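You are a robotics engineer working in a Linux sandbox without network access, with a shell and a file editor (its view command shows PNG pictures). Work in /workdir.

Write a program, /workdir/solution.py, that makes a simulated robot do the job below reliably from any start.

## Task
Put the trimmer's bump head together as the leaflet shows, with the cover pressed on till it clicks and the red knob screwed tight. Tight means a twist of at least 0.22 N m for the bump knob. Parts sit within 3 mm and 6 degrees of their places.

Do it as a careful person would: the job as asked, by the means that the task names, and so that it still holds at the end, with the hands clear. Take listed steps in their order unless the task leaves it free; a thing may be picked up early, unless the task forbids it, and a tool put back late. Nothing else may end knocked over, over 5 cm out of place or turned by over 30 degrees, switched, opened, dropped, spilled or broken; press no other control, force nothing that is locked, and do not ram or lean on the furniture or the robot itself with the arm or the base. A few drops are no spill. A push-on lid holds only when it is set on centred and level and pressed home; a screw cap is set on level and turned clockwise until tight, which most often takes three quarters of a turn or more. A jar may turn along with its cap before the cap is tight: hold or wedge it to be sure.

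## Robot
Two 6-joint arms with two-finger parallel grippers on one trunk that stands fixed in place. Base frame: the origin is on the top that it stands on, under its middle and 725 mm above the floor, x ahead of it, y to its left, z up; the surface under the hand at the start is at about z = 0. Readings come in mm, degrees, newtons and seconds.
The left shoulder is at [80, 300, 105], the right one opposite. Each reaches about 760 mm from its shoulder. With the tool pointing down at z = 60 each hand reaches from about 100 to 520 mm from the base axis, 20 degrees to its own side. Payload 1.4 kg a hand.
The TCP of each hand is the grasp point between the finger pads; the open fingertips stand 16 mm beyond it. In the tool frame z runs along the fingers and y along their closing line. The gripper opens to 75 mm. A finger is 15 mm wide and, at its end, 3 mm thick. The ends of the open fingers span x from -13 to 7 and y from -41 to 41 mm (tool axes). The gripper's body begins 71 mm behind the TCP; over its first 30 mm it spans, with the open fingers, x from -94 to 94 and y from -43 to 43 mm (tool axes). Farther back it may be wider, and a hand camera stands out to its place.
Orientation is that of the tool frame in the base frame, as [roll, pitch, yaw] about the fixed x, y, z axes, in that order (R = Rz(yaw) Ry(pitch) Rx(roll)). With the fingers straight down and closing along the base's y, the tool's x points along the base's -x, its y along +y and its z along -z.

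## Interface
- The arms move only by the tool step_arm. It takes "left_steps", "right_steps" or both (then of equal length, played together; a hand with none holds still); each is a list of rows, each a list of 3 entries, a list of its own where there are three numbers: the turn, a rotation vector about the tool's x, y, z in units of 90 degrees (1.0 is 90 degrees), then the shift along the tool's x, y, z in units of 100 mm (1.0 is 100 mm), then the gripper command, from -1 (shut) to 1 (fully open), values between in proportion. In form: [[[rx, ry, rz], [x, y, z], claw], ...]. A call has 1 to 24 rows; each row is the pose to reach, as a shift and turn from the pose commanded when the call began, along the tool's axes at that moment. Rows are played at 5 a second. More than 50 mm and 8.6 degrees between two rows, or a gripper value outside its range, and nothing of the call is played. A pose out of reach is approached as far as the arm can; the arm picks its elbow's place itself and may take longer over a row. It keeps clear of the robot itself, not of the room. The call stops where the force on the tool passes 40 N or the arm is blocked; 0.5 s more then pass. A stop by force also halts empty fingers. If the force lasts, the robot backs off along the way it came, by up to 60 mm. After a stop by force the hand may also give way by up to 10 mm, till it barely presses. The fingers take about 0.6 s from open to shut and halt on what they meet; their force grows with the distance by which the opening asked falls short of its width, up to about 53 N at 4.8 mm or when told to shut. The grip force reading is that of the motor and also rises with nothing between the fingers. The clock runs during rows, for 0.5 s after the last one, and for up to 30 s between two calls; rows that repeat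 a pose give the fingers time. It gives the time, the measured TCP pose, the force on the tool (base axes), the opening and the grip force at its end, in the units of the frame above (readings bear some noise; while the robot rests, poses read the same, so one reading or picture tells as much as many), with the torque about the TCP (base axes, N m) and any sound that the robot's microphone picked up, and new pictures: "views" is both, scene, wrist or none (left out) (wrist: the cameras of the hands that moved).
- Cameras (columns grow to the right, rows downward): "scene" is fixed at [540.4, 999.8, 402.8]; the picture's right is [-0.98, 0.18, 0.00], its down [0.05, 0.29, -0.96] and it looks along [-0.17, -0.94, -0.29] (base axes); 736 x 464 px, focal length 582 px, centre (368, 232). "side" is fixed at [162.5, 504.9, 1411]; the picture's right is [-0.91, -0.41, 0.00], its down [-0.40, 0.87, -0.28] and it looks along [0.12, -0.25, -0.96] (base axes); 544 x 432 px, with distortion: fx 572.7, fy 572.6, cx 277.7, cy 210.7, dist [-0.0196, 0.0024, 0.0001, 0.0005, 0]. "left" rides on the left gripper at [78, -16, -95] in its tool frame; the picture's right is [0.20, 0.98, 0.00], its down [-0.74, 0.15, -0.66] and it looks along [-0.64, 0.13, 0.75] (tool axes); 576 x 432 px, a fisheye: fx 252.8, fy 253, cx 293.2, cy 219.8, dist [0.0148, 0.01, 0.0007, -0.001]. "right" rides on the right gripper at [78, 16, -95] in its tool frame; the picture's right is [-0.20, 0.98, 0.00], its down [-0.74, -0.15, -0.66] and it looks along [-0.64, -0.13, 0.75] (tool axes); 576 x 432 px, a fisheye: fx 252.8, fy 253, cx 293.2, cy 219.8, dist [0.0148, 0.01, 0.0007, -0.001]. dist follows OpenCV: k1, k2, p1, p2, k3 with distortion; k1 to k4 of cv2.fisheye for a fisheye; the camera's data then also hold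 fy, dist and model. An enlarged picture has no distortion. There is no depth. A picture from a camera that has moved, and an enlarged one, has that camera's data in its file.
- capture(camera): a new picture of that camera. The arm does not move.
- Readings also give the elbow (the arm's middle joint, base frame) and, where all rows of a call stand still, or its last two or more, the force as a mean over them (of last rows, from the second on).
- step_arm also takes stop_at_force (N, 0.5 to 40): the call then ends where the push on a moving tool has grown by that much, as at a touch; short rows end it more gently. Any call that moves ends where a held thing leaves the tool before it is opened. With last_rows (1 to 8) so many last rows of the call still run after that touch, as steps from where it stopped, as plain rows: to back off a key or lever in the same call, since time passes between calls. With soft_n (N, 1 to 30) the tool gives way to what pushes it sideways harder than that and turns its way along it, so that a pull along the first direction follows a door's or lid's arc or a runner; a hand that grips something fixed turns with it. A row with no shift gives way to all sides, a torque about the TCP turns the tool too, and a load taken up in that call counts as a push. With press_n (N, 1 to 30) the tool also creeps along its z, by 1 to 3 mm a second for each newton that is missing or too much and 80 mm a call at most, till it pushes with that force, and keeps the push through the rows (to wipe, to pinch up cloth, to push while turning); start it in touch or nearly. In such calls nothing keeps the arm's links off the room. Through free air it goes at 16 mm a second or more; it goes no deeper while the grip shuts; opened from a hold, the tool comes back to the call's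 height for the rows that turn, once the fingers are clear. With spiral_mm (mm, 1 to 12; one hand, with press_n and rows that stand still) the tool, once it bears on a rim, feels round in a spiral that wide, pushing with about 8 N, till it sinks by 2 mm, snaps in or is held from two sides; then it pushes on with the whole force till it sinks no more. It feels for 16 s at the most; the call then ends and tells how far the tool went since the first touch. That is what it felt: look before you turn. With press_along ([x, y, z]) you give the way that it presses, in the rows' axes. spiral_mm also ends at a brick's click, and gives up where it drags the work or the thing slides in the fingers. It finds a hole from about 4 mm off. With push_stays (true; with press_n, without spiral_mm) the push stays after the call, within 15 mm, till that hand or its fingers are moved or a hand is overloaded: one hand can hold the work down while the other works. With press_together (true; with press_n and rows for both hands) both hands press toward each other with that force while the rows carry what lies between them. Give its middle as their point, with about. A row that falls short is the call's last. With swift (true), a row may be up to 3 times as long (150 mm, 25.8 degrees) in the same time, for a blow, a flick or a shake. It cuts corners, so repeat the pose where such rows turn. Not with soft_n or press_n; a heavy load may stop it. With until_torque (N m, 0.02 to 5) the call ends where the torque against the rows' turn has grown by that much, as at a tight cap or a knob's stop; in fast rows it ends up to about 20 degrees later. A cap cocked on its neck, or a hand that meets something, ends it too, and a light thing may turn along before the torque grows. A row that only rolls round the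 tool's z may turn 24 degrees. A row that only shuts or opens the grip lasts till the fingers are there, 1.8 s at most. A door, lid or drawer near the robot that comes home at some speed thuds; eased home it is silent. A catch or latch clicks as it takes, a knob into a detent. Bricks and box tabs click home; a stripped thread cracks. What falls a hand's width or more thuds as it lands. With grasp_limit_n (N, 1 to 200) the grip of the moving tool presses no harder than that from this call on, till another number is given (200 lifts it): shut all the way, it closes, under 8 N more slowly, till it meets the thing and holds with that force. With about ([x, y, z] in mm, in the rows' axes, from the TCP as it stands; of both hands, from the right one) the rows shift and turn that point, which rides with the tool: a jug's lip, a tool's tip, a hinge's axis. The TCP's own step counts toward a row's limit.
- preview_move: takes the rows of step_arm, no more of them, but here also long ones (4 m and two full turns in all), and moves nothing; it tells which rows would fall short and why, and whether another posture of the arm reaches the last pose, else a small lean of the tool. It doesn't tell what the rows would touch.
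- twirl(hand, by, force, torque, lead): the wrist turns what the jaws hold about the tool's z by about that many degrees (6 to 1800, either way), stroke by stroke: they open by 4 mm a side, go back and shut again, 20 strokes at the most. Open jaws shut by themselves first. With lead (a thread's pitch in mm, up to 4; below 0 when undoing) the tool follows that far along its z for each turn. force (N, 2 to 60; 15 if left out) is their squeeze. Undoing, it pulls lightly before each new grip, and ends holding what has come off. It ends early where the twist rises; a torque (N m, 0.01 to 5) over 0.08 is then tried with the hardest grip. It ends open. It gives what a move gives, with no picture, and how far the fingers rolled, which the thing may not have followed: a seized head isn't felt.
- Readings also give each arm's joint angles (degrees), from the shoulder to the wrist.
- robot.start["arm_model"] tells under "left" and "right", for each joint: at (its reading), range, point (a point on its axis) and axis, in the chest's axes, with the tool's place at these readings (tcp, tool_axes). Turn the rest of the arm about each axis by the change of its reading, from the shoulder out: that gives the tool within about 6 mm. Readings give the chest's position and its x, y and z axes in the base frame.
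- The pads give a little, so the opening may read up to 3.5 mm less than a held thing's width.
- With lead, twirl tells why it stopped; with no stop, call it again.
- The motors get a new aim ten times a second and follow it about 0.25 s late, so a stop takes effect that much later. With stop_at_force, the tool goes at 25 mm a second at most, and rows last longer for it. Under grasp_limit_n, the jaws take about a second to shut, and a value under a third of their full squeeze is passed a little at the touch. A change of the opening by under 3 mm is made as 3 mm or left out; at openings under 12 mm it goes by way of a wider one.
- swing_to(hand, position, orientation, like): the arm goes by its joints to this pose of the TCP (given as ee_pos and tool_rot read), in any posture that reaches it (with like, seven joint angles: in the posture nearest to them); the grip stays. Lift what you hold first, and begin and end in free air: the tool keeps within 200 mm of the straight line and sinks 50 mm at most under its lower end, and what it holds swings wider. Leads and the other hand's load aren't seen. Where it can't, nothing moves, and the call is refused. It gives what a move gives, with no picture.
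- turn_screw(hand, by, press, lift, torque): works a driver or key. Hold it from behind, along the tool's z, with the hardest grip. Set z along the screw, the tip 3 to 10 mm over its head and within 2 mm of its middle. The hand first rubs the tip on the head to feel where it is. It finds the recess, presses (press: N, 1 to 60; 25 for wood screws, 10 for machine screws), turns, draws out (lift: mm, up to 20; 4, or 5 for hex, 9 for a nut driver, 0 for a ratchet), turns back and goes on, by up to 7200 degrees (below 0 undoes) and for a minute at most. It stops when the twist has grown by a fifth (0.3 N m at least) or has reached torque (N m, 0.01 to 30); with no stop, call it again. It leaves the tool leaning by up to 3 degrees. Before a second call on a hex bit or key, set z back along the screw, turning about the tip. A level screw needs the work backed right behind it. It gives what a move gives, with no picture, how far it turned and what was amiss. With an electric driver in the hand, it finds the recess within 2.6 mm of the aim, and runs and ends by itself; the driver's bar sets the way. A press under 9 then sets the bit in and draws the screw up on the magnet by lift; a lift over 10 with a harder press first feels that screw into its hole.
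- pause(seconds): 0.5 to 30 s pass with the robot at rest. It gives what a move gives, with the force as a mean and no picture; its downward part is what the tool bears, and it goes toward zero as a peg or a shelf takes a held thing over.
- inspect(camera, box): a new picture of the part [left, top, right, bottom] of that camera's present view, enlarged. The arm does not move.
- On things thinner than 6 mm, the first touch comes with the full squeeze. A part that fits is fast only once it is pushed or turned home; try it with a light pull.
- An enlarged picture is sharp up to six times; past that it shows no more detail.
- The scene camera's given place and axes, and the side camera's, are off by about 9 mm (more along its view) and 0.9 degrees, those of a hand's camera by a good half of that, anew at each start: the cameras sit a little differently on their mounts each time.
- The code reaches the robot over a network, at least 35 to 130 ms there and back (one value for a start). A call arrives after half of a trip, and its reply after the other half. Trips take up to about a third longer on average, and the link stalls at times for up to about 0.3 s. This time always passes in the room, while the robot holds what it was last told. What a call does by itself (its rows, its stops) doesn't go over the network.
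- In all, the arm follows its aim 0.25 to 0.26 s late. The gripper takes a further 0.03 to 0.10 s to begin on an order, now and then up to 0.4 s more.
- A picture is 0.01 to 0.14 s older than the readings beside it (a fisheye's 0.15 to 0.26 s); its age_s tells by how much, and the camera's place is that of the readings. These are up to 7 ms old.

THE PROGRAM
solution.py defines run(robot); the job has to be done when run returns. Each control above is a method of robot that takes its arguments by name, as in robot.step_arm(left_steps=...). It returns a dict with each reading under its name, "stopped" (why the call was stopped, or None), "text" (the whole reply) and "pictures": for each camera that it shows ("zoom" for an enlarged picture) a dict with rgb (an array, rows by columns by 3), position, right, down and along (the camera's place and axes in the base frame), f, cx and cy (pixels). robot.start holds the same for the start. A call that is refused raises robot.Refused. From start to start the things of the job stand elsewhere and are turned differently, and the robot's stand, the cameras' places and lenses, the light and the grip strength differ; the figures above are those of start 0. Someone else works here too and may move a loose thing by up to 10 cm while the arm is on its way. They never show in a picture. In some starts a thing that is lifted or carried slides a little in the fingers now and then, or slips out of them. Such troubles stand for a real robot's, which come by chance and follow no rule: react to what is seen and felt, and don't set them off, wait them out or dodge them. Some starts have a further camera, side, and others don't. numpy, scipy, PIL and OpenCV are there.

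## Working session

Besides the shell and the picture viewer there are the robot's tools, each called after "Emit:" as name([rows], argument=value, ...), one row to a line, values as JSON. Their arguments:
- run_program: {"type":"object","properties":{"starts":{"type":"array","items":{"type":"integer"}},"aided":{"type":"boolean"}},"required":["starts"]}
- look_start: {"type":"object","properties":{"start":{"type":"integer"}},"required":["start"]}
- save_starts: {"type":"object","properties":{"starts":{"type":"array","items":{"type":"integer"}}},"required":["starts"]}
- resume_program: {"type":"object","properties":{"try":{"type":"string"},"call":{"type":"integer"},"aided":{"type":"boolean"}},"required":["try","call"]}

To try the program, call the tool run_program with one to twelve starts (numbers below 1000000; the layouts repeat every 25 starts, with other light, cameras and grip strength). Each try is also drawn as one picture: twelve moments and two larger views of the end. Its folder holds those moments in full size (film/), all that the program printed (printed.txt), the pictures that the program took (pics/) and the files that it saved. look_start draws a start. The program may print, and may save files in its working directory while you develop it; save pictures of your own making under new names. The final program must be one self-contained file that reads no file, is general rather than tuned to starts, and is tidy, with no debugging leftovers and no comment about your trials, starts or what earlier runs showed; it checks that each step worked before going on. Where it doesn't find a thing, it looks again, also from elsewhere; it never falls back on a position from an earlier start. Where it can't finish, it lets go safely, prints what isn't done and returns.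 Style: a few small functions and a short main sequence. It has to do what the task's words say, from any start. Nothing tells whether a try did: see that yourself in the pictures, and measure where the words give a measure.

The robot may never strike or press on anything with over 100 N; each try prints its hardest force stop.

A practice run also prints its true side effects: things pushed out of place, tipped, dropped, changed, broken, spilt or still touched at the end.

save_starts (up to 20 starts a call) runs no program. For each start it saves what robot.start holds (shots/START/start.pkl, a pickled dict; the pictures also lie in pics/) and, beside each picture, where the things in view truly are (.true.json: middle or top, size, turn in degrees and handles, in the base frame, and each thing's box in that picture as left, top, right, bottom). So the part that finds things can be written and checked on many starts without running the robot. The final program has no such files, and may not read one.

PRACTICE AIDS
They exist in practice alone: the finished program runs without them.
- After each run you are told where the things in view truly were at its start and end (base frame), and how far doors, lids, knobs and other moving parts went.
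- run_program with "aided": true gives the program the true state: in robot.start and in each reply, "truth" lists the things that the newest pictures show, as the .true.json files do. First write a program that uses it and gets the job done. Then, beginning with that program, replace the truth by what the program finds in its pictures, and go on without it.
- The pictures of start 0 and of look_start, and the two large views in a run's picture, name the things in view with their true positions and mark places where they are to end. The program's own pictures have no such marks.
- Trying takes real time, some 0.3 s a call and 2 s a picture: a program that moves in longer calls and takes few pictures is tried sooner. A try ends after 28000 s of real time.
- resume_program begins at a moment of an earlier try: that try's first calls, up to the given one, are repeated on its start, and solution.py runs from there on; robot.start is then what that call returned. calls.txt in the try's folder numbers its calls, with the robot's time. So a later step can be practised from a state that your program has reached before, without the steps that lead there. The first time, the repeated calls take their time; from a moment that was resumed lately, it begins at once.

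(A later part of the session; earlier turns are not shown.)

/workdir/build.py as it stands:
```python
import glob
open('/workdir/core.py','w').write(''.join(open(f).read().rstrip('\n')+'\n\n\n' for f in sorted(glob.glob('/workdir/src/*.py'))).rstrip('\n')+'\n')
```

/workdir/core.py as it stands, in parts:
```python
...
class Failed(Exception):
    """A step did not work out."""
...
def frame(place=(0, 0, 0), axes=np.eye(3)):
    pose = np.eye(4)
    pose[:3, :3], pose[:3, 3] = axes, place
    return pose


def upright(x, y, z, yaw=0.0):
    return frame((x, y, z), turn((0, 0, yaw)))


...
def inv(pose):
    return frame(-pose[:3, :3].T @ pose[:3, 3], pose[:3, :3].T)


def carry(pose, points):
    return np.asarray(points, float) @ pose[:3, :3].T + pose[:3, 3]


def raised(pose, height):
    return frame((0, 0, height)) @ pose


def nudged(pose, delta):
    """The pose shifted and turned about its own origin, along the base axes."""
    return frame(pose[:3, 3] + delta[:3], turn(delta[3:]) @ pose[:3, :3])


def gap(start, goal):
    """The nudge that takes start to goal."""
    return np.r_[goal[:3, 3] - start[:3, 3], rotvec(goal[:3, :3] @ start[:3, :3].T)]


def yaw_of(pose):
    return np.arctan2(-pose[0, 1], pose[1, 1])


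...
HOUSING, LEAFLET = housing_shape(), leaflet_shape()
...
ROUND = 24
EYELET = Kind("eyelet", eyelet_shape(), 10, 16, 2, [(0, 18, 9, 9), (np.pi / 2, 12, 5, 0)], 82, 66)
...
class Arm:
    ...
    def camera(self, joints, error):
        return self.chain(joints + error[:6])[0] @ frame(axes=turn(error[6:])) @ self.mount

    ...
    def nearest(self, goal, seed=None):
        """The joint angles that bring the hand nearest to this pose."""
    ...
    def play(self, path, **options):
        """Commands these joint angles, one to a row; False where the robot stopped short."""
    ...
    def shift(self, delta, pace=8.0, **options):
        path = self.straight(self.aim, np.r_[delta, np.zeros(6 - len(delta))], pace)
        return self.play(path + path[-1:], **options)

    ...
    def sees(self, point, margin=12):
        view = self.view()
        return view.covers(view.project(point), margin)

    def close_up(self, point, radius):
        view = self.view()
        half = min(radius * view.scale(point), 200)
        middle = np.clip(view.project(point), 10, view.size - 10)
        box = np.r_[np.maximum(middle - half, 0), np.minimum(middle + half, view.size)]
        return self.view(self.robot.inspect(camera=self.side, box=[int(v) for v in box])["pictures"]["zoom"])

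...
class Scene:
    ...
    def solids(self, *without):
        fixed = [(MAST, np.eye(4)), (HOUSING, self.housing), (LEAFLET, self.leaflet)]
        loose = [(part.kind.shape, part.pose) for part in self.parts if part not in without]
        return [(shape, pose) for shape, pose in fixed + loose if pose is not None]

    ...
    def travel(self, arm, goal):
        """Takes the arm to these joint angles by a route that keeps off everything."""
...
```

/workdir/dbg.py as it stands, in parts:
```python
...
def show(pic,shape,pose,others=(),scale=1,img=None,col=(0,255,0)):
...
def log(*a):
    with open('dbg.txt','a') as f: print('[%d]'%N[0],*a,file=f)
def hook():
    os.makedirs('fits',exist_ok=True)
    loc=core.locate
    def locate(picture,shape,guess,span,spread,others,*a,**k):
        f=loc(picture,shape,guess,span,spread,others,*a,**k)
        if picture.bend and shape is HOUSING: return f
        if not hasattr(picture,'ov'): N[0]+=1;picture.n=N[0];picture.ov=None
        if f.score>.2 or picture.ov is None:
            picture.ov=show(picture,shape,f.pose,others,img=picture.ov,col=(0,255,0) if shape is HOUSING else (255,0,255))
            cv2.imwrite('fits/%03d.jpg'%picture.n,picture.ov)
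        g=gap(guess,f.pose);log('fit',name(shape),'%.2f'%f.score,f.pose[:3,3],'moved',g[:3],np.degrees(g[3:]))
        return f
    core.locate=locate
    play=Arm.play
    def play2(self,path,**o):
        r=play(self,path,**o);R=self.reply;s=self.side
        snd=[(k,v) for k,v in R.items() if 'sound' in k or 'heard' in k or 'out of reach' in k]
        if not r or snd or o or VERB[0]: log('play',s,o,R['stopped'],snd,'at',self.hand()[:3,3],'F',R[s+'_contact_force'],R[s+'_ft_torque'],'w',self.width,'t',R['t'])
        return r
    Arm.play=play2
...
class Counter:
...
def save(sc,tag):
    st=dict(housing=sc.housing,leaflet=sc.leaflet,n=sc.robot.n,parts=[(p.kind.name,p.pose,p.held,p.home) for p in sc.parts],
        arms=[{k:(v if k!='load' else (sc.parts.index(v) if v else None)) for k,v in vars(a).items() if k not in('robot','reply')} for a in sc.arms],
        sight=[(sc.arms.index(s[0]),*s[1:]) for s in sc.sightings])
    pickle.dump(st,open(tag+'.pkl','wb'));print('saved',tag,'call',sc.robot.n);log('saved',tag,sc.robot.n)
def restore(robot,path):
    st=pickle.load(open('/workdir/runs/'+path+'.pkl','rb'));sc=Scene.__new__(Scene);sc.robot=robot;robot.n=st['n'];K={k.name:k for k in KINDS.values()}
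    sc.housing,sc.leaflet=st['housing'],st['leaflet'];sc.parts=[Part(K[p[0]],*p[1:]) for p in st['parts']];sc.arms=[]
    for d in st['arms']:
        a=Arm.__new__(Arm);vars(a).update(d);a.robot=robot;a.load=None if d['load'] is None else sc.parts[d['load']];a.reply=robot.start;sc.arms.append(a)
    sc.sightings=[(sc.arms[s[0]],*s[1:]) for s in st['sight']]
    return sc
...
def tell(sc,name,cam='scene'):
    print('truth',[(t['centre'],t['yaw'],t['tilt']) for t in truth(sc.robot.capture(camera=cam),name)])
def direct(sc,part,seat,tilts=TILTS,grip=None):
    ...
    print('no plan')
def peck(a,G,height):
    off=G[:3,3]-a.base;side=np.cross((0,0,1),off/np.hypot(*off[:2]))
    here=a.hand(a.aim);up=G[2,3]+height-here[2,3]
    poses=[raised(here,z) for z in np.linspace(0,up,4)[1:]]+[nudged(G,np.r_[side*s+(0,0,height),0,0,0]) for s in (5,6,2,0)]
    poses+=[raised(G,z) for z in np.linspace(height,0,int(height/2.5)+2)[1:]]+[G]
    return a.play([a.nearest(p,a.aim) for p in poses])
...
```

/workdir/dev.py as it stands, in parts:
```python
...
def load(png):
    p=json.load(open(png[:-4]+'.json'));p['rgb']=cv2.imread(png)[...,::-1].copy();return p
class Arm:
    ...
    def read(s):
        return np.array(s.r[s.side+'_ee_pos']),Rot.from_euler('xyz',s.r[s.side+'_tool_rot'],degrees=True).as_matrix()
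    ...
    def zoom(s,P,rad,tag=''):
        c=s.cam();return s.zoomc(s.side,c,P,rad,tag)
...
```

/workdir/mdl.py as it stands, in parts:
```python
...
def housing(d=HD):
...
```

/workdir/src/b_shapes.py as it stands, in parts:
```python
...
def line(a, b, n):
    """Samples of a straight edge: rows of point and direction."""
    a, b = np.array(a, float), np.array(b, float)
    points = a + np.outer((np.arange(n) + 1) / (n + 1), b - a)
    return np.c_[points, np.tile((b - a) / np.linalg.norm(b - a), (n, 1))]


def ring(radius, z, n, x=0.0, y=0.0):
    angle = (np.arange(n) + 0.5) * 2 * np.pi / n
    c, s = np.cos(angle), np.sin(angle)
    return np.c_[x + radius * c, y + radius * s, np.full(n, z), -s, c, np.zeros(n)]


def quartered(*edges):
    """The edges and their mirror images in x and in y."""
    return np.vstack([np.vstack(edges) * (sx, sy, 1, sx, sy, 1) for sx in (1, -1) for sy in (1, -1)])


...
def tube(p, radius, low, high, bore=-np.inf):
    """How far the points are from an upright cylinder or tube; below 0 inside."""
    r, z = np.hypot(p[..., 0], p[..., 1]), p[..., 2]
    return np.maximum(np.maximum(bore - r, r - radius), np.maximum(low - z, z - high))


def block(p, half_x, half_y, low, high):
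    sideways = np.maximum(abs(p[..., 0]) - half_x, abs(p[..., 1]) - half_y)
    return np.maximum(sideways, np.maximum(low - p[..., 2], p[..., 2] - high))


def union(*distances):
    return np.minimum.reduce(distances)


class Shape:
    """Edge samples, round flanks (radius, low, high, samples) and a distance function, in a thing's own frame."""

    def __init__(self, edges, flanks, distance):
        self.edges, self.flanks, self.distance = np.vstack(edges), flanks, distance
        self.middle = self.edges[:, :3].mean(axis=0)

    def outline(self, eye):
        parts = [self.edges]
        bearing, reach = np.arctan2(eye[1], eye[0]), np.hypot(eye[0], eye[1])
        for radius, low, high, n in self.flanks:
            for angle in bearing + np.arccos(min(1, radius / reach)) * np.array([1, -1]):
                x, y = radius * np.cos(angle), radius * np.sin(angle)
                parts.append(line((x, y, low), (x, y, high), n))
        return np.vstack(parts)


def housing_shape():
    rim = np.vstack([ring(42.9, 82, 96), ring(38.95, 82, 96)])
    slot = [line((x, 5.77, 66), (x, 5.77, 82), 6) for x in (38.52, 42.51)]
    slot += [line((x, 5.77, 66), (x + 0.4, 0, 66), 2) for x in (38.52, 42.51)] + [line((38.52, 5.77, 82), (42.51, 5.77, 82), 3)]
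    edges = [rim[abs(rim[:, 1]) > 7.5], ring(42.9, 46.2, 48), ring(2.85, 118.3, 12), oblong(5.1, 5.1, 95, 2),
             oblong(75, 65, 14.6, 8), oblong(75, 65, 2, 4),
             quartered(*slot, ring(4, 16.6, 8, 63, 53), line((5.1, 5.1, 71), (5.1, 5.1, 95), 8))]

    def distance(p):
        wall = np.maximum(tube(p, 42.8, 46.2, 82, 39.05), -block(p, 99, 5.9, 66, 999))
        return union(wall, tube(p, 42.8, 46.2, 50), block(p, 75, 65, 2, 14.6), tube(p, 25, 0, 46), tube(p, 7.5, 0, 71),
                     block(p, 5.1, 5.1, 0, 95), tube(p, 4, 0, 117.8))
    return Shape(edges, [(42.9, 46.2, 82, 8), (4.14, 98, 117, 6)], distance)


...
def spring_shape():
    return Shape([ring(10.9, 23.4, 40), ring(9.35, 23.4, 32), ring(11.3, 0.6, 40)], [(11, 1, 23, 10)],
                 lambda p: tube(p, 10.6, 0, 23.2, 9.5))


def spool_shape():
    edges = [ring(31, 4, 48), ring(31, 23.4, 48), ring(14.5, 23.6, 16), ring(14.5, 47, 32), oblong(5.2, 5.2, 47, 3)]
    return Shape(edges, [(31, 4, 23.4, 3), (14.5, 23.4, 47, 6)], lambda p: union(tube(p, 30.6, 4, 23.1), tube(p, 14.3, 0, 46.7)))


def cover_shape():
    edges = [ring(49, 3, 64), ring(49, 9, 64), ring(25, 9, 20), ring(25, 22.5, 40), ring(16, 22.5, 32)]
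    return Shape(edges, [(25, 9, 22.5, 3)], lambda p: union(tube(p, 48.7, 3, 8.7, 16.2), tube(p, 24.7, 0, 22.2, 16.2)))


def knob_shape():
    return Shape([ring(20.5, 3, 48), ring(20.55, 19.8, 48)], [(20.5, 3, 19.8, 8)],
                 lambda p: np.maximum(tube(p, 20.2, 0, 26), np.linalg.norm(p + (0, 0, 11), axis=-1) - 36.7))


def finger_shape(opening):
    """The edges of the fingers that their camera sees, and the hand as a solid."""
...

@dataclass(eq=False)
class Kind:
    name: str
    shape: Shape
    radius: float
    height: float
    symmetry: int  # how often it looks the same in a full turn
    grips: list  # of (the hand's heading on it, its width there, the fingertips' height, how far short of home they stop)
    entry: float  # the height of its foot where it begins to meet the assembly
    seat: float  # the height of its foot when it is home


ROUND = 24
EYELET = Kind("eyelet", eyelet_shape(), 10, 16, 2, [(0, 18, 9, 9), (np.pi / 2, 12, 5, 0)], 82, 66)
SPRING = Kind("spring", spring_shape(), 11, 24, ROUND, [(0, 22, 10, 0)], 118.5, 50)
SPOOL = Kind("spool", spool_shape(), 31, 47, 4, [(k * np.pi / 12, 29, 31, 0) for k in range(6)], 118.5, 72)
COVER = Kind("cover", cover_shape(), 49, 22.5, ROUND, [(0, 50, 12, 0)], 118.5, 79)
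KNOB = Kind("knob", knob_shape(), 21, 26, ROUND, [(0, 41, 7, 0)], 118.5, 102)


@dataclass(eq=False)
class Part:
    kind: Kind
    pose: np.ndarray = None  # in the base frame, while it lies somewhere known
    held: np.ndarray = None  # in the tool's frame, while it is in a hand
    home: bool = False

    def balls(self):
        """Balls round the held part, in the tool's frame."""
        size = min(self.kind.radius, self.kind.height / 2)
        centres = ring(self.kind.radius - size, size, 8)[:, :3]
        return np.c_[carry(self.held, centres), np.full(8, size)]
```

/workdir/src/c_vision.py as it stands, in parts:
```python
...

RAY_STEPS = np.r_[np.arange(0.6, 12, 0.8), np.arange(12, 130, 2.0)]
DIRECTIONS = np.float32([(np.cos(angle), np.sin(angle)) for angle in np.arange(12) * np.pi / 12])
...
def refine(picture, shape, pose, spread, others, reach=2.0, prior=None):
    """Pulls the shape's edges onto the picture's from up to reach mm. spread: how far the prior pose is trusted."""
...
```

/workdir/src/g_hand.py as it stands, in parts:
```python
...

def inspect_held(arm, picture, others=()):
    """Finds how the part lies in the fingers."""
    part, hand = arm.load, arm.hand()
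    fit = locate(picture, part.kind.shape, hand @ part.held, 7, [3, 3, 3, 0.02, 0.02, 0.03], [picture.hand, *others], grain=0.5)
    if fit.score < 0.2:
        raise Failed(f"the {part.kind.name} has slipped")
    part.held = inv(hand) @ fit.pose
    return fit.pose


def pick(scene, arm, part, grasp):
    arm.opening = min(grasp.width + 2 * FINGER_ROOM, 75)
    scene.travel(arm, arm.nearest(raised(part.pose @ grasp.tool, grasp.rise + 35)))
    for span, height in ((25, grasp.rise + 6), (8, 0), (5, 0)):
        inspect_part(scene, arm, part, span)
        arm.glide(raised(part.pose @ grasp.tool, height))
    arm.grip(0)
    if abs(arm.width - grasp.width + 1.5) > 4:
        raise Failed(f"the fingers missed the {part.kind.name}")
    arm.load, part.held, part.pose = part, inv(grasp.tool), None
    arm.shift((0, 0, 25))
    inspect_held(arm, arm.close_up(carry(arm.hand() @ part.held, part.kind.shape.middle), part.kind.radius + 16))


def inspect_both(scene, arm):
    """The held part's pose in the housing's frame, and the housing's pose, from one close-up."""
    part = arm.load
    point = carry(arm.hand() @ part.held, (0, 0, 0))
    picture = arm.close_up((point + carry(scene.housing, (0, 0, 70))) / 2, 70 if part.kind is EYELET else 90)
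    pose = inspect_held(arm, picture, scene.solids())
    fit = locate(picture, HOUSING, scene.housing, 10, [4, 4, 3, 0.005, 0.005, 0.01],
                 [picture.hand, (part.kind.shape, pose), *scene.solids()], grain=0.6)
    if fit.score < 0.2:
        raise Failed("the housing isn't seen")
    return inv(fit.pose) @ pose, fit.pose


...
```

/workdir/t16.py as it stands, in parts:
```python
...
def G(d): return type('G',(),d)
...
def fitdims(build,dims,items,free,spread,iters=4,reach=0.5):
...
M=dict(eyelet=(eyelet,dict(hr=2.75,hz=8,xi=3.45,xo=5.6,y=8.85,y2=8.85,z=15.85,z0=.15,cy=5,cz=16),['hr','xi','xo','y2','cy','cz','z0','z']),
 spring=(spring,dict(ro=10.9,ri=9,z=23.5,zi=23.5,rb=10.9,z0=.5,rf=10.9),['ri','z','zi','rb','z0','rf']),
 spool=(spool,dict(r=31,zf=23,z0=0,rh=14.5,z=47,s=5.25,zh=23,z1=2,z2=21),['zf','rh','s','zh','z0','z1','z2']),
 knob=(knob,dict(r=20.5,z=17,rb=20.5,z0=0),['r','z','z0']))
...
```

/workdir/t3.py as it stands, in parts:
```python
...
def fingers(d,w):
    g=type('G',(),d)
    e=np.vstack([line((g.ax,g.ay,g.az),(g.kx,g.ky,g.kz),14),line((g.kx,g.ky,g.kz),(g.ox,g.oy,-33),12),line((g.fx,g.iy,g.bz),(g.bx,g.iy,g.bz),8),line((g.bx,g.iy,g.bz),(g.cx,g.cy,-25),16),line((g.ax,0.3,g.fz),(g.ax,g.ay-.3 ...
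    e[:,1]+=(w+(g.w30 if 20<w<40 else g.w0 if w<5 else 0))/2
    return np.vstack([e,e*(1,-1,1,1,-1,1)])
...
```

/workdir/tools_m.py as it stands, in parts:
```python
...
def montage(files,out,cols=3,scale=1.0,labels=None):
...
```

```bash
cd /workdir && python3 - <<'E'
p='src/g_hand.py';s=open(p).read()
a=s.index('def inspect_held');b=s.index('def pick')
s=s[:a]+'''def inspect_held(arm, picture, others=()):
    """Finds how the part lies in the fingers."""
    part, hand = arm.load, arm.hand()
    fit = locate(picture, part.kind.shape, hand @ part.held, 7, [3, 3, 3, 0.02, 0.02, 0.03], [picture.hand, *others], grain=0.5)
    if fit.score < 0.2:
        raise Failed(f"the {part.kind.name} has slipped")
    part.held = inv(hand) @ fit.pose
    return fit.pose


'''+s[b:]
a=s.index('def inspect_both')
s=s[:a]+'''@dataclass
class Sight:
    """What one close-up shows: the housing, and in its frame the held part, the hand and the camera."""
    housing: np.ndarray
    part: np.ndarray
    hand: np.ndarray
    eye: np.ndarray

    def nudge(self, start, goal):
        """The hand's nudge in the base frame that takes a pose riding with it from start to goal."""
        return gap(self.housing @ self.hand, self.housing @ goal @ inv(start) @ self.hand)


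def inspect_both(scene, arm):
    part = arm.load
    picture = arm.close_up((carry(arm.hand(), part.held[:3, 3]) + carry(scene.housing, (0, 0, 70))) / 2, 70 if part.kind is EYELET else 90)
    pose = inspect_held(arm, picture, scene.solids())
    fit = locate(picture, HOUSING, scene.housing, 10, [4, 4, 3, 0.005, 0.005, 0.01],
                 [picture.hand, (part.kind.shape, pose), *scene.solids()], grain=0.6)
    if fit.score < 0.2:
        raise Failed("the housing isn't seen")
    back = inv(fit.pose)
    return Sight(fit.pose, back @ pose, back @ arm.hand(), carry(back, picture.pose[:3, 3]))


def hover(scene, arm, target):
    """Carries the held part to this pose in the housing's frame and trims its place by what the camera sees."""
    scene.travel(arm, arm.nearest(scene.housing @ raised(target, 10) @ inv(arm.load.held)))
    for _ in range(2):
        sight = inspect_both(scene, arm)
        if arm.load.kind.symmetry == ROUND:
            target = upright(*target[:3, 3], yaw_of(sight.part))
        arm.shift(sight.nudge(sight.part, target))
    return sight


def peck(arm, delta, height):
    """Nudges the hand by way of a point height mm above its goal. It always comes in from one side, so the joints' play repeats."""
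    start = arm.hand(arm.aim)
    goal = nudged(start, delta)
    side = np.cross((0, 0, 1), goal[:3, 3] - arm.base)
    poses = [raised(start, z) for z in np.linspace(0, goal[2, 3] + height - start[2, 3], 4)[1:]]
    poses += [frame(side * mm / np.linalg.norm(side)) @ raised(goal, height) for mm in (5, 6, 2, 0)]
    poses += [raised(goal, z) for z in np.linspace(height, 0, int(height / 2.5) + 2)[1:]]
    arm.play([arm.nearest(pose, arm.aim) for pose in [*poses, goal]])


def feel_rim(scene, arm, seat, lower):
    """Stands the eyelet on the rim beside its slot, which tells how far along the camera's ray it sits in the fingers."""
    peck(arm, np.r_[scene.housing[:3, :3] @ seat[:3, 3] * (0.1, 0.1, 0) - (0, 0, lower), 0, 0, 0], 14)
    sight = inspect_both(scene, arm)
    middle = carry(sight.part, (0, 0, 8))
    along = (middle - sight.eye) * (EYELET.entry + 8 - middle[2]) / (middle - sight.eye)[2]
    return sight, inv(sight.hand) @ frame(along) @ sight.part


def enter_slot(scene, arm, seat):
    """Tries the eyelet on its slot, each time from where the last try showed it to be, till it sinks in."""
    entry = raised(seat, EYELET.entry - EYELET.seat)
    hover(scene, arm, raised(entry, 6))
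    sight, held = feel_rim(scene, arm, seat, 13)
    for attempt in range(24):
        peck(arm, sight.nudge(sight.hand @ held, entry) * (1, 1, 0, 0, 0, 1) * (0.7 if attempt else 1), 12)
        sight = inspect_both(scene, arm)
        felt, seen = (carry(pose, (0, 0, 8)) - sight.eye for pose in (sight.hand @ held, sight.part))
        log("try", carry(inv(entry) @ sight.hand @ held, (0, 0, 0)), np.degrees(gap(entry, sight.part)[3:]), np.linalg.norm(np.cross(felt, seen)) / np.linalg.norm(seen))
        if np.linalg.norm(np.cross(felt, seen)) > 1.2 * np.linalg.norm(seen):
            sight, held = feel_rim(scene, arm, seat, 0)
        elif (sight.hand @ held)[2, 3] < EYELET.entry - 2.5:
            return (sight.hand @ held)[2, 3]
    raise Failed("an eyelet doesn't go into its slot")
'''
open(p,'w').write(s)
p='dbg.py';s=open(p).read()
s=s[:s.index('def peck')]
s=s.replace("    os.makedirs('fits',exist_ok=True)\n","    os.makedirs('fits',exist_ok=True);core.log=log\n")
open(p,'w').write(s)
E
python3 build.py; cat > solution.py <<'E'
import sys; sys.path.insert(0,'/workdir')
from dbg import *
def run(robot):
    hook();robot=Counter(robot);sc=restore(robot,'018_start12/s0')
    for part,x,grip in ((sc.parts[0],39.9,18),(sc.parts[1],-39.9,12)):
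        a,g,seat=direct(sc,part,upright(x,0,66),grip=grip)
        pick(sc,a,part,g);log('held',gap(inv(g.tool),part.held)*(1,1,1,57,57,57))
        z=enter_slot(sc,a,seat)
        a.shift((0,0,66+g.short-z),3);s=inspect_both(sc,a);log('seen',s.part[:3,3],gap(a.hand(),a.hand(a.aim))[:3])
        a.grip(g.width+4);a.shift((0,0,25));a.close_up(carry(sc.housing,(x,0,75)),30);tell(sc,'eyelet',a.side)
        a.load=None;part.home=True;part.pose=sc.housing@seat
    save(sc,'s1')
    part=sc.parts[2];a,g,seat=direct(sc,part,upright(0,0,50))
    pick(sc,a,part,g);log('held',gap(inv(g.tool),part.held)*(1,1,1,57,57,57))
    hover(sc,a,raised(seat,74));save(sc,'spring_above')
    for k in range(9):
        s=inspect_both(sc,a);log('seen',s.part[:3,3],np.degrees(gap(seat,s.part)[3:]),'lag',gap(a.hand(),a.hand(a.aim))[:3])
        a.shift(np.r_[s.nudge(s.part,upright(0,0,0,yaw_of(s.part)))[:2]*.5,-8.5],3)
    s=inspect_both(sc,a);log('seen',s.part[:3,3],np.degrees(gap(seat,s.part)[3:]),'lag',gap(a.hand(),a.hand(a.aim))[:3])
    a.grip(g.width+4);a.shift((0,0,70));a.close_up(carry(sc.housing,(0,0,65)),50);tell(sc,'spring',a.side)
    a.load=None;part.home=True;part.pose=sc.housing@seat
    save(sc,'s2')
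E
```

```text
(no output)
```

Emit:
resume_program(try="018_start12", call=41, aided=true)

```text
start 12: the program ran to its end; ended at 236 s after 115 calls; force stops 0; side effects: none; picture: runs/021_start12/film.png
truly, at the start (base frame, mm): line eyelet middle [473.0, 376.0, 8.0], turned 137.0 degrees; line eyelet middle [375.0, 104.0, 8.0], turned 163.0 degrees; coil spring middle [468.0, 159.0, 12.0], turned -112.0 degrees; line spool middle [368.0, 218.0, 24.0], turned 53.0 degrees; spool cover middle [300.0, -62.0, 11.0], turned -41.0 degrees; bump knob middle [188.0, -94.0, 13.0], turned 96.0 degrees; flower pot middle [240.0, -410.0, 37.0], turned -135.0 degrees; flower pot middle [127.0, -481.0, 60.0], turned -135.0 degrees; leaflet middle [516.0, -89.0, 133.0], turned -136.0 degrees
truly, at the end (base frame, mm): line eyelet middle [297.0, 156.0, 74.0], turned -135.0 degrees; line eyelet middle [241.0, 99.0, 74.0], turned -133.0 degrees; coil spring middle [271.0, 126.0, 82.0], turned -135.0 degrees; line spool middle [368.0, 218.0, 24.0], turned 53.0 degrees; spool cover middle [300.0, -62.0, 11.0], turned -41.0 degrees; bump knob middle [188.0, -94.0, 13.0], turned 96.0 degrees; flower pot middle [240.0, -410.0, 37.0], turned -135.0 degrees; flower pot middle [127.0, -481.0, 60.0], turned -135.0 degrees; leaflet middle [516.0, -89.0, 133.0], turned -136.0 degrees
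truth [([297.0, 156.0, 74.0], -135.0, 0), ([375.0, 104.0, 8.0], 163.0, 0)]
truth [([297.0, 156.0, 74.0], -135.0, 0), ([241.0, 99.0, 74.0], -133.0, 0)]
saved s1 call 118
saved spring_above call 133
truth [([271.0, 126.0, 82.0], -135.0, 0)]
saved s2 call 156
```

```bash
cd /workdir && grep -v " fit housing" $(ls -d runs/* | tail -1)/dbg.txt | cut -c1-150
```

```text
[0] plan left 18 6.000000000000026
[1] fit eyelet 0.41 [469.5 382.9  -4.1] moved [-3.5  6.9 -4.1] [-0.  -0.1  0. ]
[2] fit eyelet 0.53 [467.3 383.6  -1.3] moved [-2.1  0.7  2.9] [ 0.2 -0.1  0.1]
[3] fit eyelet 0.50 [467.6 383.7  -1.1] moved [0.3 0.1 0.2] [ 0.2 -0.1  0.2]
[4] fit eyelet 0.49 [467.8 383.5  16.8] moved [ 0.7 -0.7 -0.1] [ 0.5  0.3 -0.2]
[4] held [-1.  -0.1  0.2 -0.1  0.6  0.2]
[5] fit eyelet 0.50 [297.2 161.3  99.3] moved [ 0.4  0.8 -0.9] [ 0.4 -0.  -0.4]
[6] fit eyelet 0.47 [294.6 158.2  85.9] moved [-0.   0.1 -0. ] [ 0.2  0.1 -0.2]
[7] fit eyelet 0.47 [297.6 160.4  79.4] moved [ 0.   0.1 -0.1] [-0.   0.1  0.2]
[8] fit eyelet 0.50 [295.4 159.5  79.4] moved [ 0.1  0.1 -0.2] [ 0.2 -0.   0.2]
[8] try [0.2 0.7 0. ] [ 0.2 -0.2  0.2] 0.02051713919900244
[9] fit eyelet 0.45 [296.4 158.5  79.4] moved [ 0.  -0.1  0.1] [-0.1 -0.2  0.1]
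[9] try [ 0.5 -0.7 -0. ] [-0.6 -0.4  0.4] 0.03104486626236111
[10] fit eyelet 0.50 [295.4 158.6  73.5] moved [ 0. -0. -0.] [ 0.1 -0.2 -0.1]
[10] try [-0.3  0.1 -6. ] [-0.3 -0.6  0.4] 0.06390309733260228
[11] fit eyelet 0.50 [295.6 158.7  72.7] moved [-0.   0.1 -0.1] [ 0.1  0.2 -0. ]
[11] seen [41.2  0.2 73.9] [-0.  -0.5 -1.5]
[11] plan left 12 6.000000000000026
[12] fit eyelet 0.40 [374.  107.9  -3. ] moved [-1.   3.9 -3. ] [-0.1 -0.   0.4]
[13] fit eyelet 0.43 [373.6 108.2  -1.1] moved [-0.3  0.3  1.8] [ 0.1  0.  -0.3]
[14] fit eyelet 0.42 [373.1 108.6  -0.8] moved [-0.5  0.4  0.3] [ 0.1  0.1 -1.7]
[15] fit eyelet 0.40 [371.1 105.3  16.2] moved [-1.  -5.3 -0.2] [ 0.1 -0.2 -0.8]
[15] held [-5.3  0.7  0.8 -0.   0.2  0.8]
[16] fit eyelet 0.35 [238.2 104.1  99.6] moved [-1.9  0.8  1.5] [ 0.6  0.4 -1. ]
[17] fit eyelet 0.36 [237.9 103.7  88.3] moved [-0.4  0.1  0.3] [ 0.3  0.4 -0.6]
[18] fit eyelet 0.40 [236.2  99.3  80.2] moved [ 0.1 -0.1 -0.2] [0.2 0.4 0.2]
[19] fit eyelet 0.33 [240.  100.3  79.7] moved [-0. -0. -0.] [0.3 0.3 0.2]
[19] try [ 0.1  0.3 -0.5] [0.5 0.3 0.1] 0.044151905782155595
[20] fit eyelet 0.34 [239.9 100.8  80. ] moved [-0.1  0.4  0.3] [0.  0.3 0.4]
[20] try [-0.   0.2 -0.4] [0.8 0.4 0.5] 0.3066756879550179
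[21] fit eyelet 0.38 [239.6 100.9  79.8] moved [ 0.1 -0.4 -0.3] [0.1 0.1 0. ]
[21] try [-0.2 -0.5 -0.2] [1.1 0.4 0.6] 0.03242957582518623
[22] fit eyelet 0.35 [241.   99.8  78.9] moved [ 0.8 -0.3 -0.8] [-0.1  0.2 -0.2]
[22] try [ 0.2  0.5 -0.4] [0.9 0.7 0.5] 0.17323689019365485
[23] fit eyelet 0.38 [240.3 100.4  78.9] moved [ 0.  -0.1 -0.2] [ 0.2  0.1 -0.2]
[23] try [-0.2 -0.6 -0.2] [1.4 0.6 0.4] 0.11433803870033843
[24] fit eyelet 0.41 [240.9  99.4  78.2] moved [ 0.3 -0.1 -0.3] [ 0.2  0.1 -0.6]
[24] try [ 0.3  0.4 -0.4] [ 1.3  0.6 -0.2] 0.1440519381445785
[25] fit eyelet 0.41 [240.5  99.6  78.4] moved [-0.1 -0.  -0. ] [ 0.1  0.2 -0.2]
[25] try [-0.1 -0.1 -0.2] [ 1.5  0.7 -0.5] 0.15118936805427632
[26] fit eyelet 0.37 [241.4  99.2  77.9] moved [ 0.3 -0.1 -0.2] [-0.2  0.2  0.2]
[26] try [ 0.2  0.5 -0.5] [ 1.3  0.9 -0.5] 0.12694210996969818
[27] fit eyelet 0.34 [241.2 100.   78.3] moved [-0.1  0.  -0.1] [ 0.1  0.3 -0.1]
[27] try [-0.3 -0.2 -0.2] [ 1.7  1.  -0.6] 0.18184912511042708
[28] fit eyelet 0.37 [240.8  99.1  77.9] moved [ 0.2 -0.2 -0.3] [ 0.1  0.2 -0.3]
[28] try [ 0.6 -0.1 -0.1] [ 1.8  1.2 -0.7] 0.19809845386915698
[29] fit eyelet 0.40 [241.3 100.1  78.1] moved [-0.2  0.1  0.2] [-0.   0.1 -0.1]
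[29] try [-0.6 -0.3 -0.2] [ 2.2  1.2 -0.7] 0.19535929492666906
[30] fit eyelet 0.34 [240.9  99.   75.3] moved [ 0.3 -0.1 -0.3] [0.1 0.1 0.2]
[30] try [ 0.5 -0.  -2.6] [ 2.1  1.2 -0.6] 0.19631961112119872
[31] fit eyelet 0.46 [241.4  98.8  61.1] moved [ 0.2  0.1 -0.9] [-0.6  0.3  0.3]
[31] seen [-39.4  -4.3  60.9] [ 0.1  0.3 -1.7]
[31] saved s1 118
[31] plan left 22 6.000000000000026
[32] fit spring 0.59 [464.2 164.2   1.2] moved [-3.8  5.2  1.2] [0.2 0.2 0. ]
[33] fit spring 0.40 [462.5 164.4   2.6] moved [-1.7  0.2  1.4] [-0.1  0.3  0.1]
[34] fit spring 0.58 [464.  164.5   0.8] moved [ 1.5  0.1 -1.7] [ 0.2  0.2 -0. ]
[35] fit spring 0.65 [462.8 163.8  22.2] moved [-0.2 -0.2 -1. ] [ 0.6  0.3 -0. ]
[35] held [ 0.2 -0.3  1.  -0.4  0.4  0. ]
[36] fit spring 0.50 [268.  133.4 134.2] moved [-0.4  0.3  0.4] [0.2 0.5 0. ]
[37] fit spring 0.50 [266.  130.2 123.2] moved [-0.2  0.2  0.2] [ 0.2  0.2 -0. ]
[37] saved spring_above 133
[38] fit spring 0.44 [266.5 130.1 123.5] moved [ 0.  -0.1 -0. ] [-0.1  0.  -0. ]
[38] seen [ -1.   -0.3 124.3] [-0.2  0.1  0.2] lag [0.1 0.5 0.5]
[39] fit spring 0.48 [266.3 130.5 114.9] moved [-0.1  0.1  0. ] [0.3 0.  0. ]
[39] seen [ -1.    0.1 115.3] [-0.  -0.1  0.1] lag [0.7 0.5 0.7]
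[40] fit spring 0.48 [266.9 130.6 106.5] moved [ 0.2 -0.  -0.1] [ 0.2 -0.1  0. ]
[40] seen [ -0.8  -0.3 106.7] [ 0.  -0.4  0. ] lag [0.9 0.7 0.5]
[41] fit spring 0.48 [267.1 130.7  98.2] moved [-0.2  0.1  0.2] [-0.1  0.1 -0. ]
[41] seen [-0.7 -0.6 98.6] [-0.1 -0.3 -0. ] lag [0.8 1.  0.5]
[42] fit spring 0.44 [267.6 131.6  89.3] moved [ 0.3 -0.2 -0.5] [0.3 0.2 0. ]
[42] seen [ 0.3 -0.3 89.7] [ 0.3 -0.4 -0.1] lag [0.8 0.3 0.3]
[43] fit spring 0.46 [267.1 131.6  81.3] moved [-0.1  0.1  0.2] [-0.1  0.  -0. ]
[43] seen [ 0.2  0.2 81.7] [ 0.2 -0.3 -0.1] lag [1.1 0.4 0. ]
[44] fit spring 0.43 [266.7 131.8  74. ] moved [-0.3  0.1  0.3] [-0.   0.2  0. ]
[44] seen [ 0.1  0.7 74.5] [ 0.3 -0.2 -0.1] lag [ 1.3  0.2 -0.9]
[45] fit spring 0.49 [266.9 131.8  72.2] moved [-0.2  0.1  0.3] [0. 0. 0.]
[45] seen [ 0.2  0.5 73.1] [ 0.2 -0.2 -0.1] lag [ 1.2 -0.  -7.2]
[46] fit spring 0.46 [267.4 131.4  71.5] moved [-0.1  0.1 -0.2] [-0.7 -0.4 -0. ]
[46] seen [ 0.3 -0.1 72.4] [-1.5 -0.  -0.1] lag [  1.1   0.  -15.2]
[47] fit spring 0.50 [266.9 131.6  71.9] moved [-0.7  0.4  1. ] [-0.4  0.3 -0. ]
[47] seen [ 0.1  0.5 73.3] [-2.2  0.3 -0.1] lag [  1.3  -0.2 -23.2]
[47] saved s2 156
```

```bash
cd /workdir/runs/021_start12 && python3 - <<'E'
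import sys;sys.path.insert(0,'/workdir')
from tools_m import *
import glob
ims=[cv2.imread('fits/014.jpg')[88:488,88:488],cv2.imread('fits/015.jpg')[88:488,88:488]]
ims+=[cv2.resize(cv2.imread('fits/%03d.jpg'%k)[260:393,130:263],(400,400),interpolation=cv2.INTER_CUBIC) for k in (18,25,30,31)]
montage(ims,'/workdir/tmp/m.png',3)
E
```

```text
(no output)
```

View /workdir/tmp/m.png

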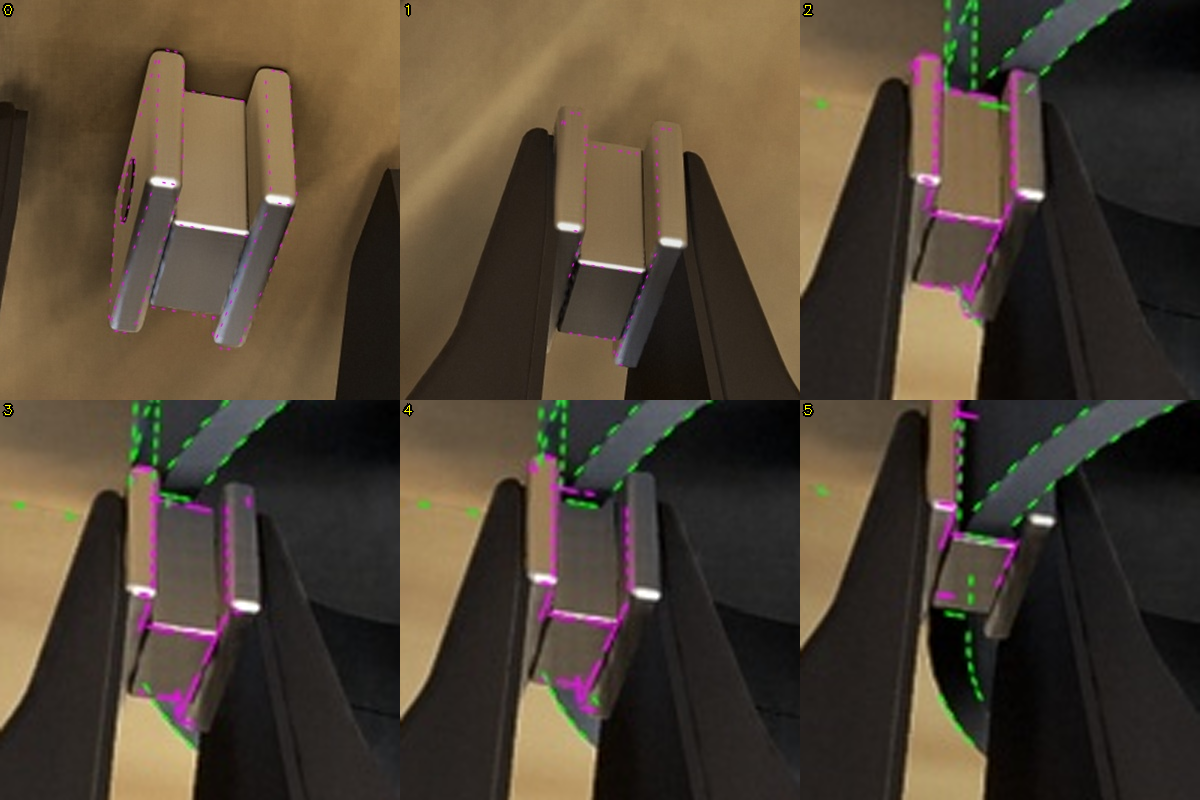

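```bash
cd /workdir/runs/021_start12 && python3 - <<'E'
import sys;sys.path.insert(0,'/workdir')
from tools_m import *
import glob
ims=[cv2.imread('fits/%03d.jpg'%k) for k in (3,34,35)]+[cv2.imread(sorted(glob.glob('pics/*zoom.png'))[-1])]
montage(ims,'/workdir/tmp/m.png',2)
E
```

```text
(no output)
```

View /workdir/tmp/m.png

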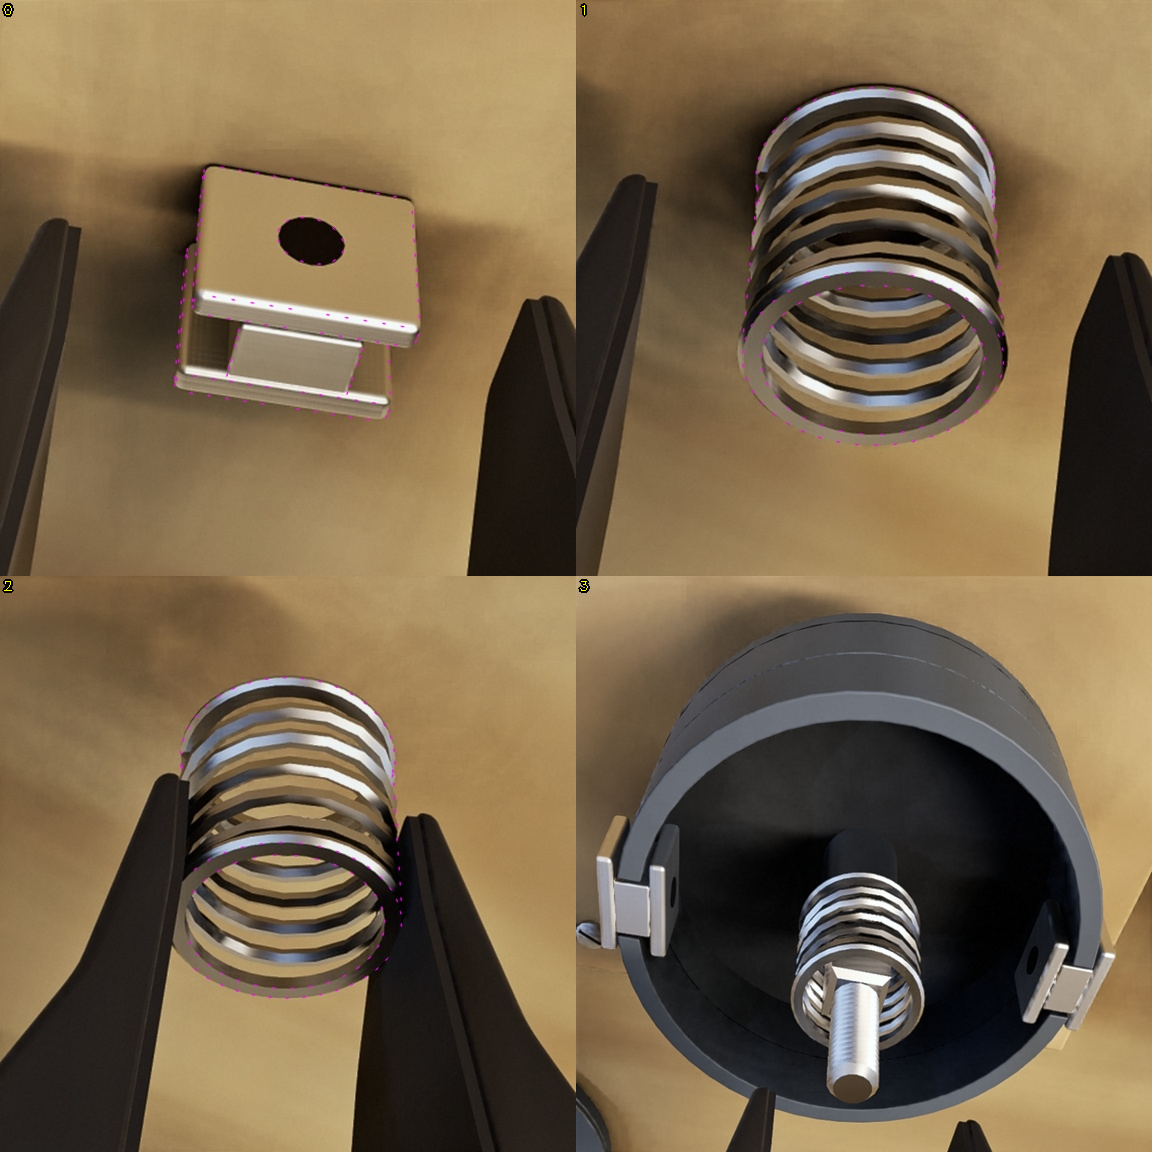

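```bash
cd /workdir && python3 - <<'E'
p='src/b_shapes.py';s=open(p).read()
a=s.index('class Shape');b=s.index('def housing_shape')
s=s[:a]+'''def rod(radius, axis):
    """Samples of a round edge or flank: rows of point on its axis, direction and radius."""
    return np.c_[axis, np.full(len(axis), radius)]


def flank(radius, low, high, n):
    return rod(radius, line((0, 0, low), (0, 0, high), n))


class Shape:
    """Sharp edges, rods and a distance function, in a thing's own frame."""

    def __init__(self, edges, rods, distance):
        self.edges, self.rods = np.vstack([np.zeros((0, 6)), *edges]), np.vstack([np.zeros((0, 7)), *rods])
        self.distance = distance
        self.middle = np.vstack([self.edges[:, :3], self.rods[:, :3]]).mean(axis=0)

    def outline(self, eye):
        """The edges and the rods' silhouettes as seen from eye."""
        points, along, radius = np.hsplit(self.rods, [3, 6])
        across = np.cross(along, eye - points)
        reach = np.linalg.norm(across, axis=1, keepdims=True) + 1e-9
        lean = np.minimum(radius / reach, 1)
        sides = [np.c_[points + radius / reach * (np.cross(across, along) * lean + sign * across * np.sqrt(1 - lean ** 2)), along]
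                 for sign in (1, -1)]
        return np.vstack([self.edges, *sides])


'''+s[b:]
s=s.replace('[(42.9, 46.2, 82, 8), (4.14, 98, 117, 6)]','[flank(42.9, 46.2, 82, 8), flank(4.14, 98, 117, 6)]')
s=s.replace('[(31, 4, 23.4, 3), (14.5, 23.4, 47, 6)]','[flank(31, 4, 23.4, 3), flank(14.5, 23.4, 47, 6)]').replace('[(25, 9, 22.5, 3)]','[flank(25, 9, 22.5, 3)]').replace('[(20.5, 3, 19.8, 8)]','[flank(20.5, 3, 19.8, 8)]')
s=s.replace('[(11, 1, 23, 10)]','[flank(11, 1, 23, 10)]')
open(p,'w').write(s)
p='src/c_vision.py';s=open(p).read()
s=s.replace('RAY_STEPS = np.r_[np.arange(0.6, 12, 0.8)','RAY_STEPS = np.r_[0.05, np.arange(0.6, 12, 0.8)')
open(p,'w').write(s)
E
python3 build.py; cat > t17.py <<'E'
from t16 import *
def eyelet(d):
    g=G(d);hole=ring(g.hr,0,12)[:,[2,0,1,5,3,4]]+(g.hx,0,8,0,0,0);r=g.r
    xs=(g.xi+r,6-r);y=9-r;zs=(r,16-r)
    rods=[line((x,0,z),(x,y,z),5) for x in xs for z in zs]+[line((x,y,r),(x,y,16-r),8) for x in xs]+[line((xs[0]-.6,y,z),(xs[1]+.6,y,z),2) for z in zs]
    core=[line((0,g.cy,z),(g.xi,g.cy,z),3) for z in (8-g.cz,8+g.cz)]
    def dist(p):
        q=abs(abs(p-(0,0,8))-((xs[0]+xs[1])/2,0,0))-((xs[1]-xs[0])/2,y,8-r)
        return union(np.linalg.norm(np.maximum(q,0),axis=-1)-r+.05,block(p,4,g.cy-.1,8.1-g.cz,7.9+g.cz))
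    return Shape([quartered(*core),hole,hole*(-1,1,1,-1,1,1)],[rod(r,quartered(*rods))],dist)
def spring(d):
    g=G(d)
    return Shape([],[rod(g.w,ring(g.r,g.z,40)),rod(g.w,ring(g.r,g.z0,40)),flank(g.rf,2,22,8)],lambda p:tube(p,10.3,.5,23.3,9.7))
M['eyelet']=(eyelet,dict(hr=2.7,hx=6,r=.9,xi=3.4,cy=4.93,cz=7.9),['hr','hx','r','xi','cy','cz'])
M['spring']=(spring,dict(w=.93,r=10,z=23.1,z0=.9,rf=10.9),['w','z','rf'])
if __name__=='__main__':
  ims=[]
  for k in sys.argv[1:]:
    build,d,free=M[k];sh=build(d);items=[]
    for t,p in A:
        if t['name'].split()[1]!=k: continue
        oth=[(finger_shape(p.hand[0]),p.hand[1])];P=upright(*t['centre'][:2],0,np.radians(t['yaw']))
        f=locate(p,sh,P,20,[10,10,3,.01,.01,.1],oth,(-.05,0,.05) if k in('eyelet','spool') else (0,),(-3,0,3),.5)
        if f.score>.25: items.append((p,f.pose,oth,upright(*f.pose[:2,3],-2,yaw_of(f.pose))))
        print('%.2f'%f.score,end=' ')
    items=items[:14];print();d=fitdims(build,d,items,free,[10,10,3,.008,.008,.1],reach=.3 if k=='eyelet' else .5);sh=build(d)
    print('z',np.array([i[1][2,3] for i in items]),np.array([refine(p,sh,P,[10,10,3,.01,.01,.1],o,.5).score*100 for p,P,o,_ in items]))
    ims+=[show(p,sh,P,o,2)[300:-300,300:-300] for p,P,o,_ in items[:3]]
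  montage(ims,'tmp/m.png',3,.8)
E
python3 t17.py eyelet spring
```

```text
0.50 0.43 0.39 0.39 0.46 0.30 0.38 0.44 0.48 0.35 0.39 0.38 0.43 0.36 0.37 0.37 
{'hr': 2.85, 'hx': 6.05, 'r': 0.37, 'xi': 3.12, 'cy': 5.08, 'cz': 7.93}
z [-6.3 -6.  -8.5 -5.9 -7.2 -6.7 -7.1 -8.4 -2.6 -6.4 -7.6 -5.8 -9.  -7.1] [53.  52.5 56.2 54.7 48.5 41.6 45.5 53.9 50.3 46.8 46.6 47.3 57.3 43.9]
0.51 0.46 0.39 0.49 0.44 0.28 0.47 
{'w': 1.0, 'r': 10.0, 'z': 21.9, 'z0': 0.9, 'rf': 10.71}
z [ 1.8  3.6  2.3  2.3  3.8 -3.7  2.9] [45.7 61.7 53.2 61.2 44.9 31.8 49.9]
```

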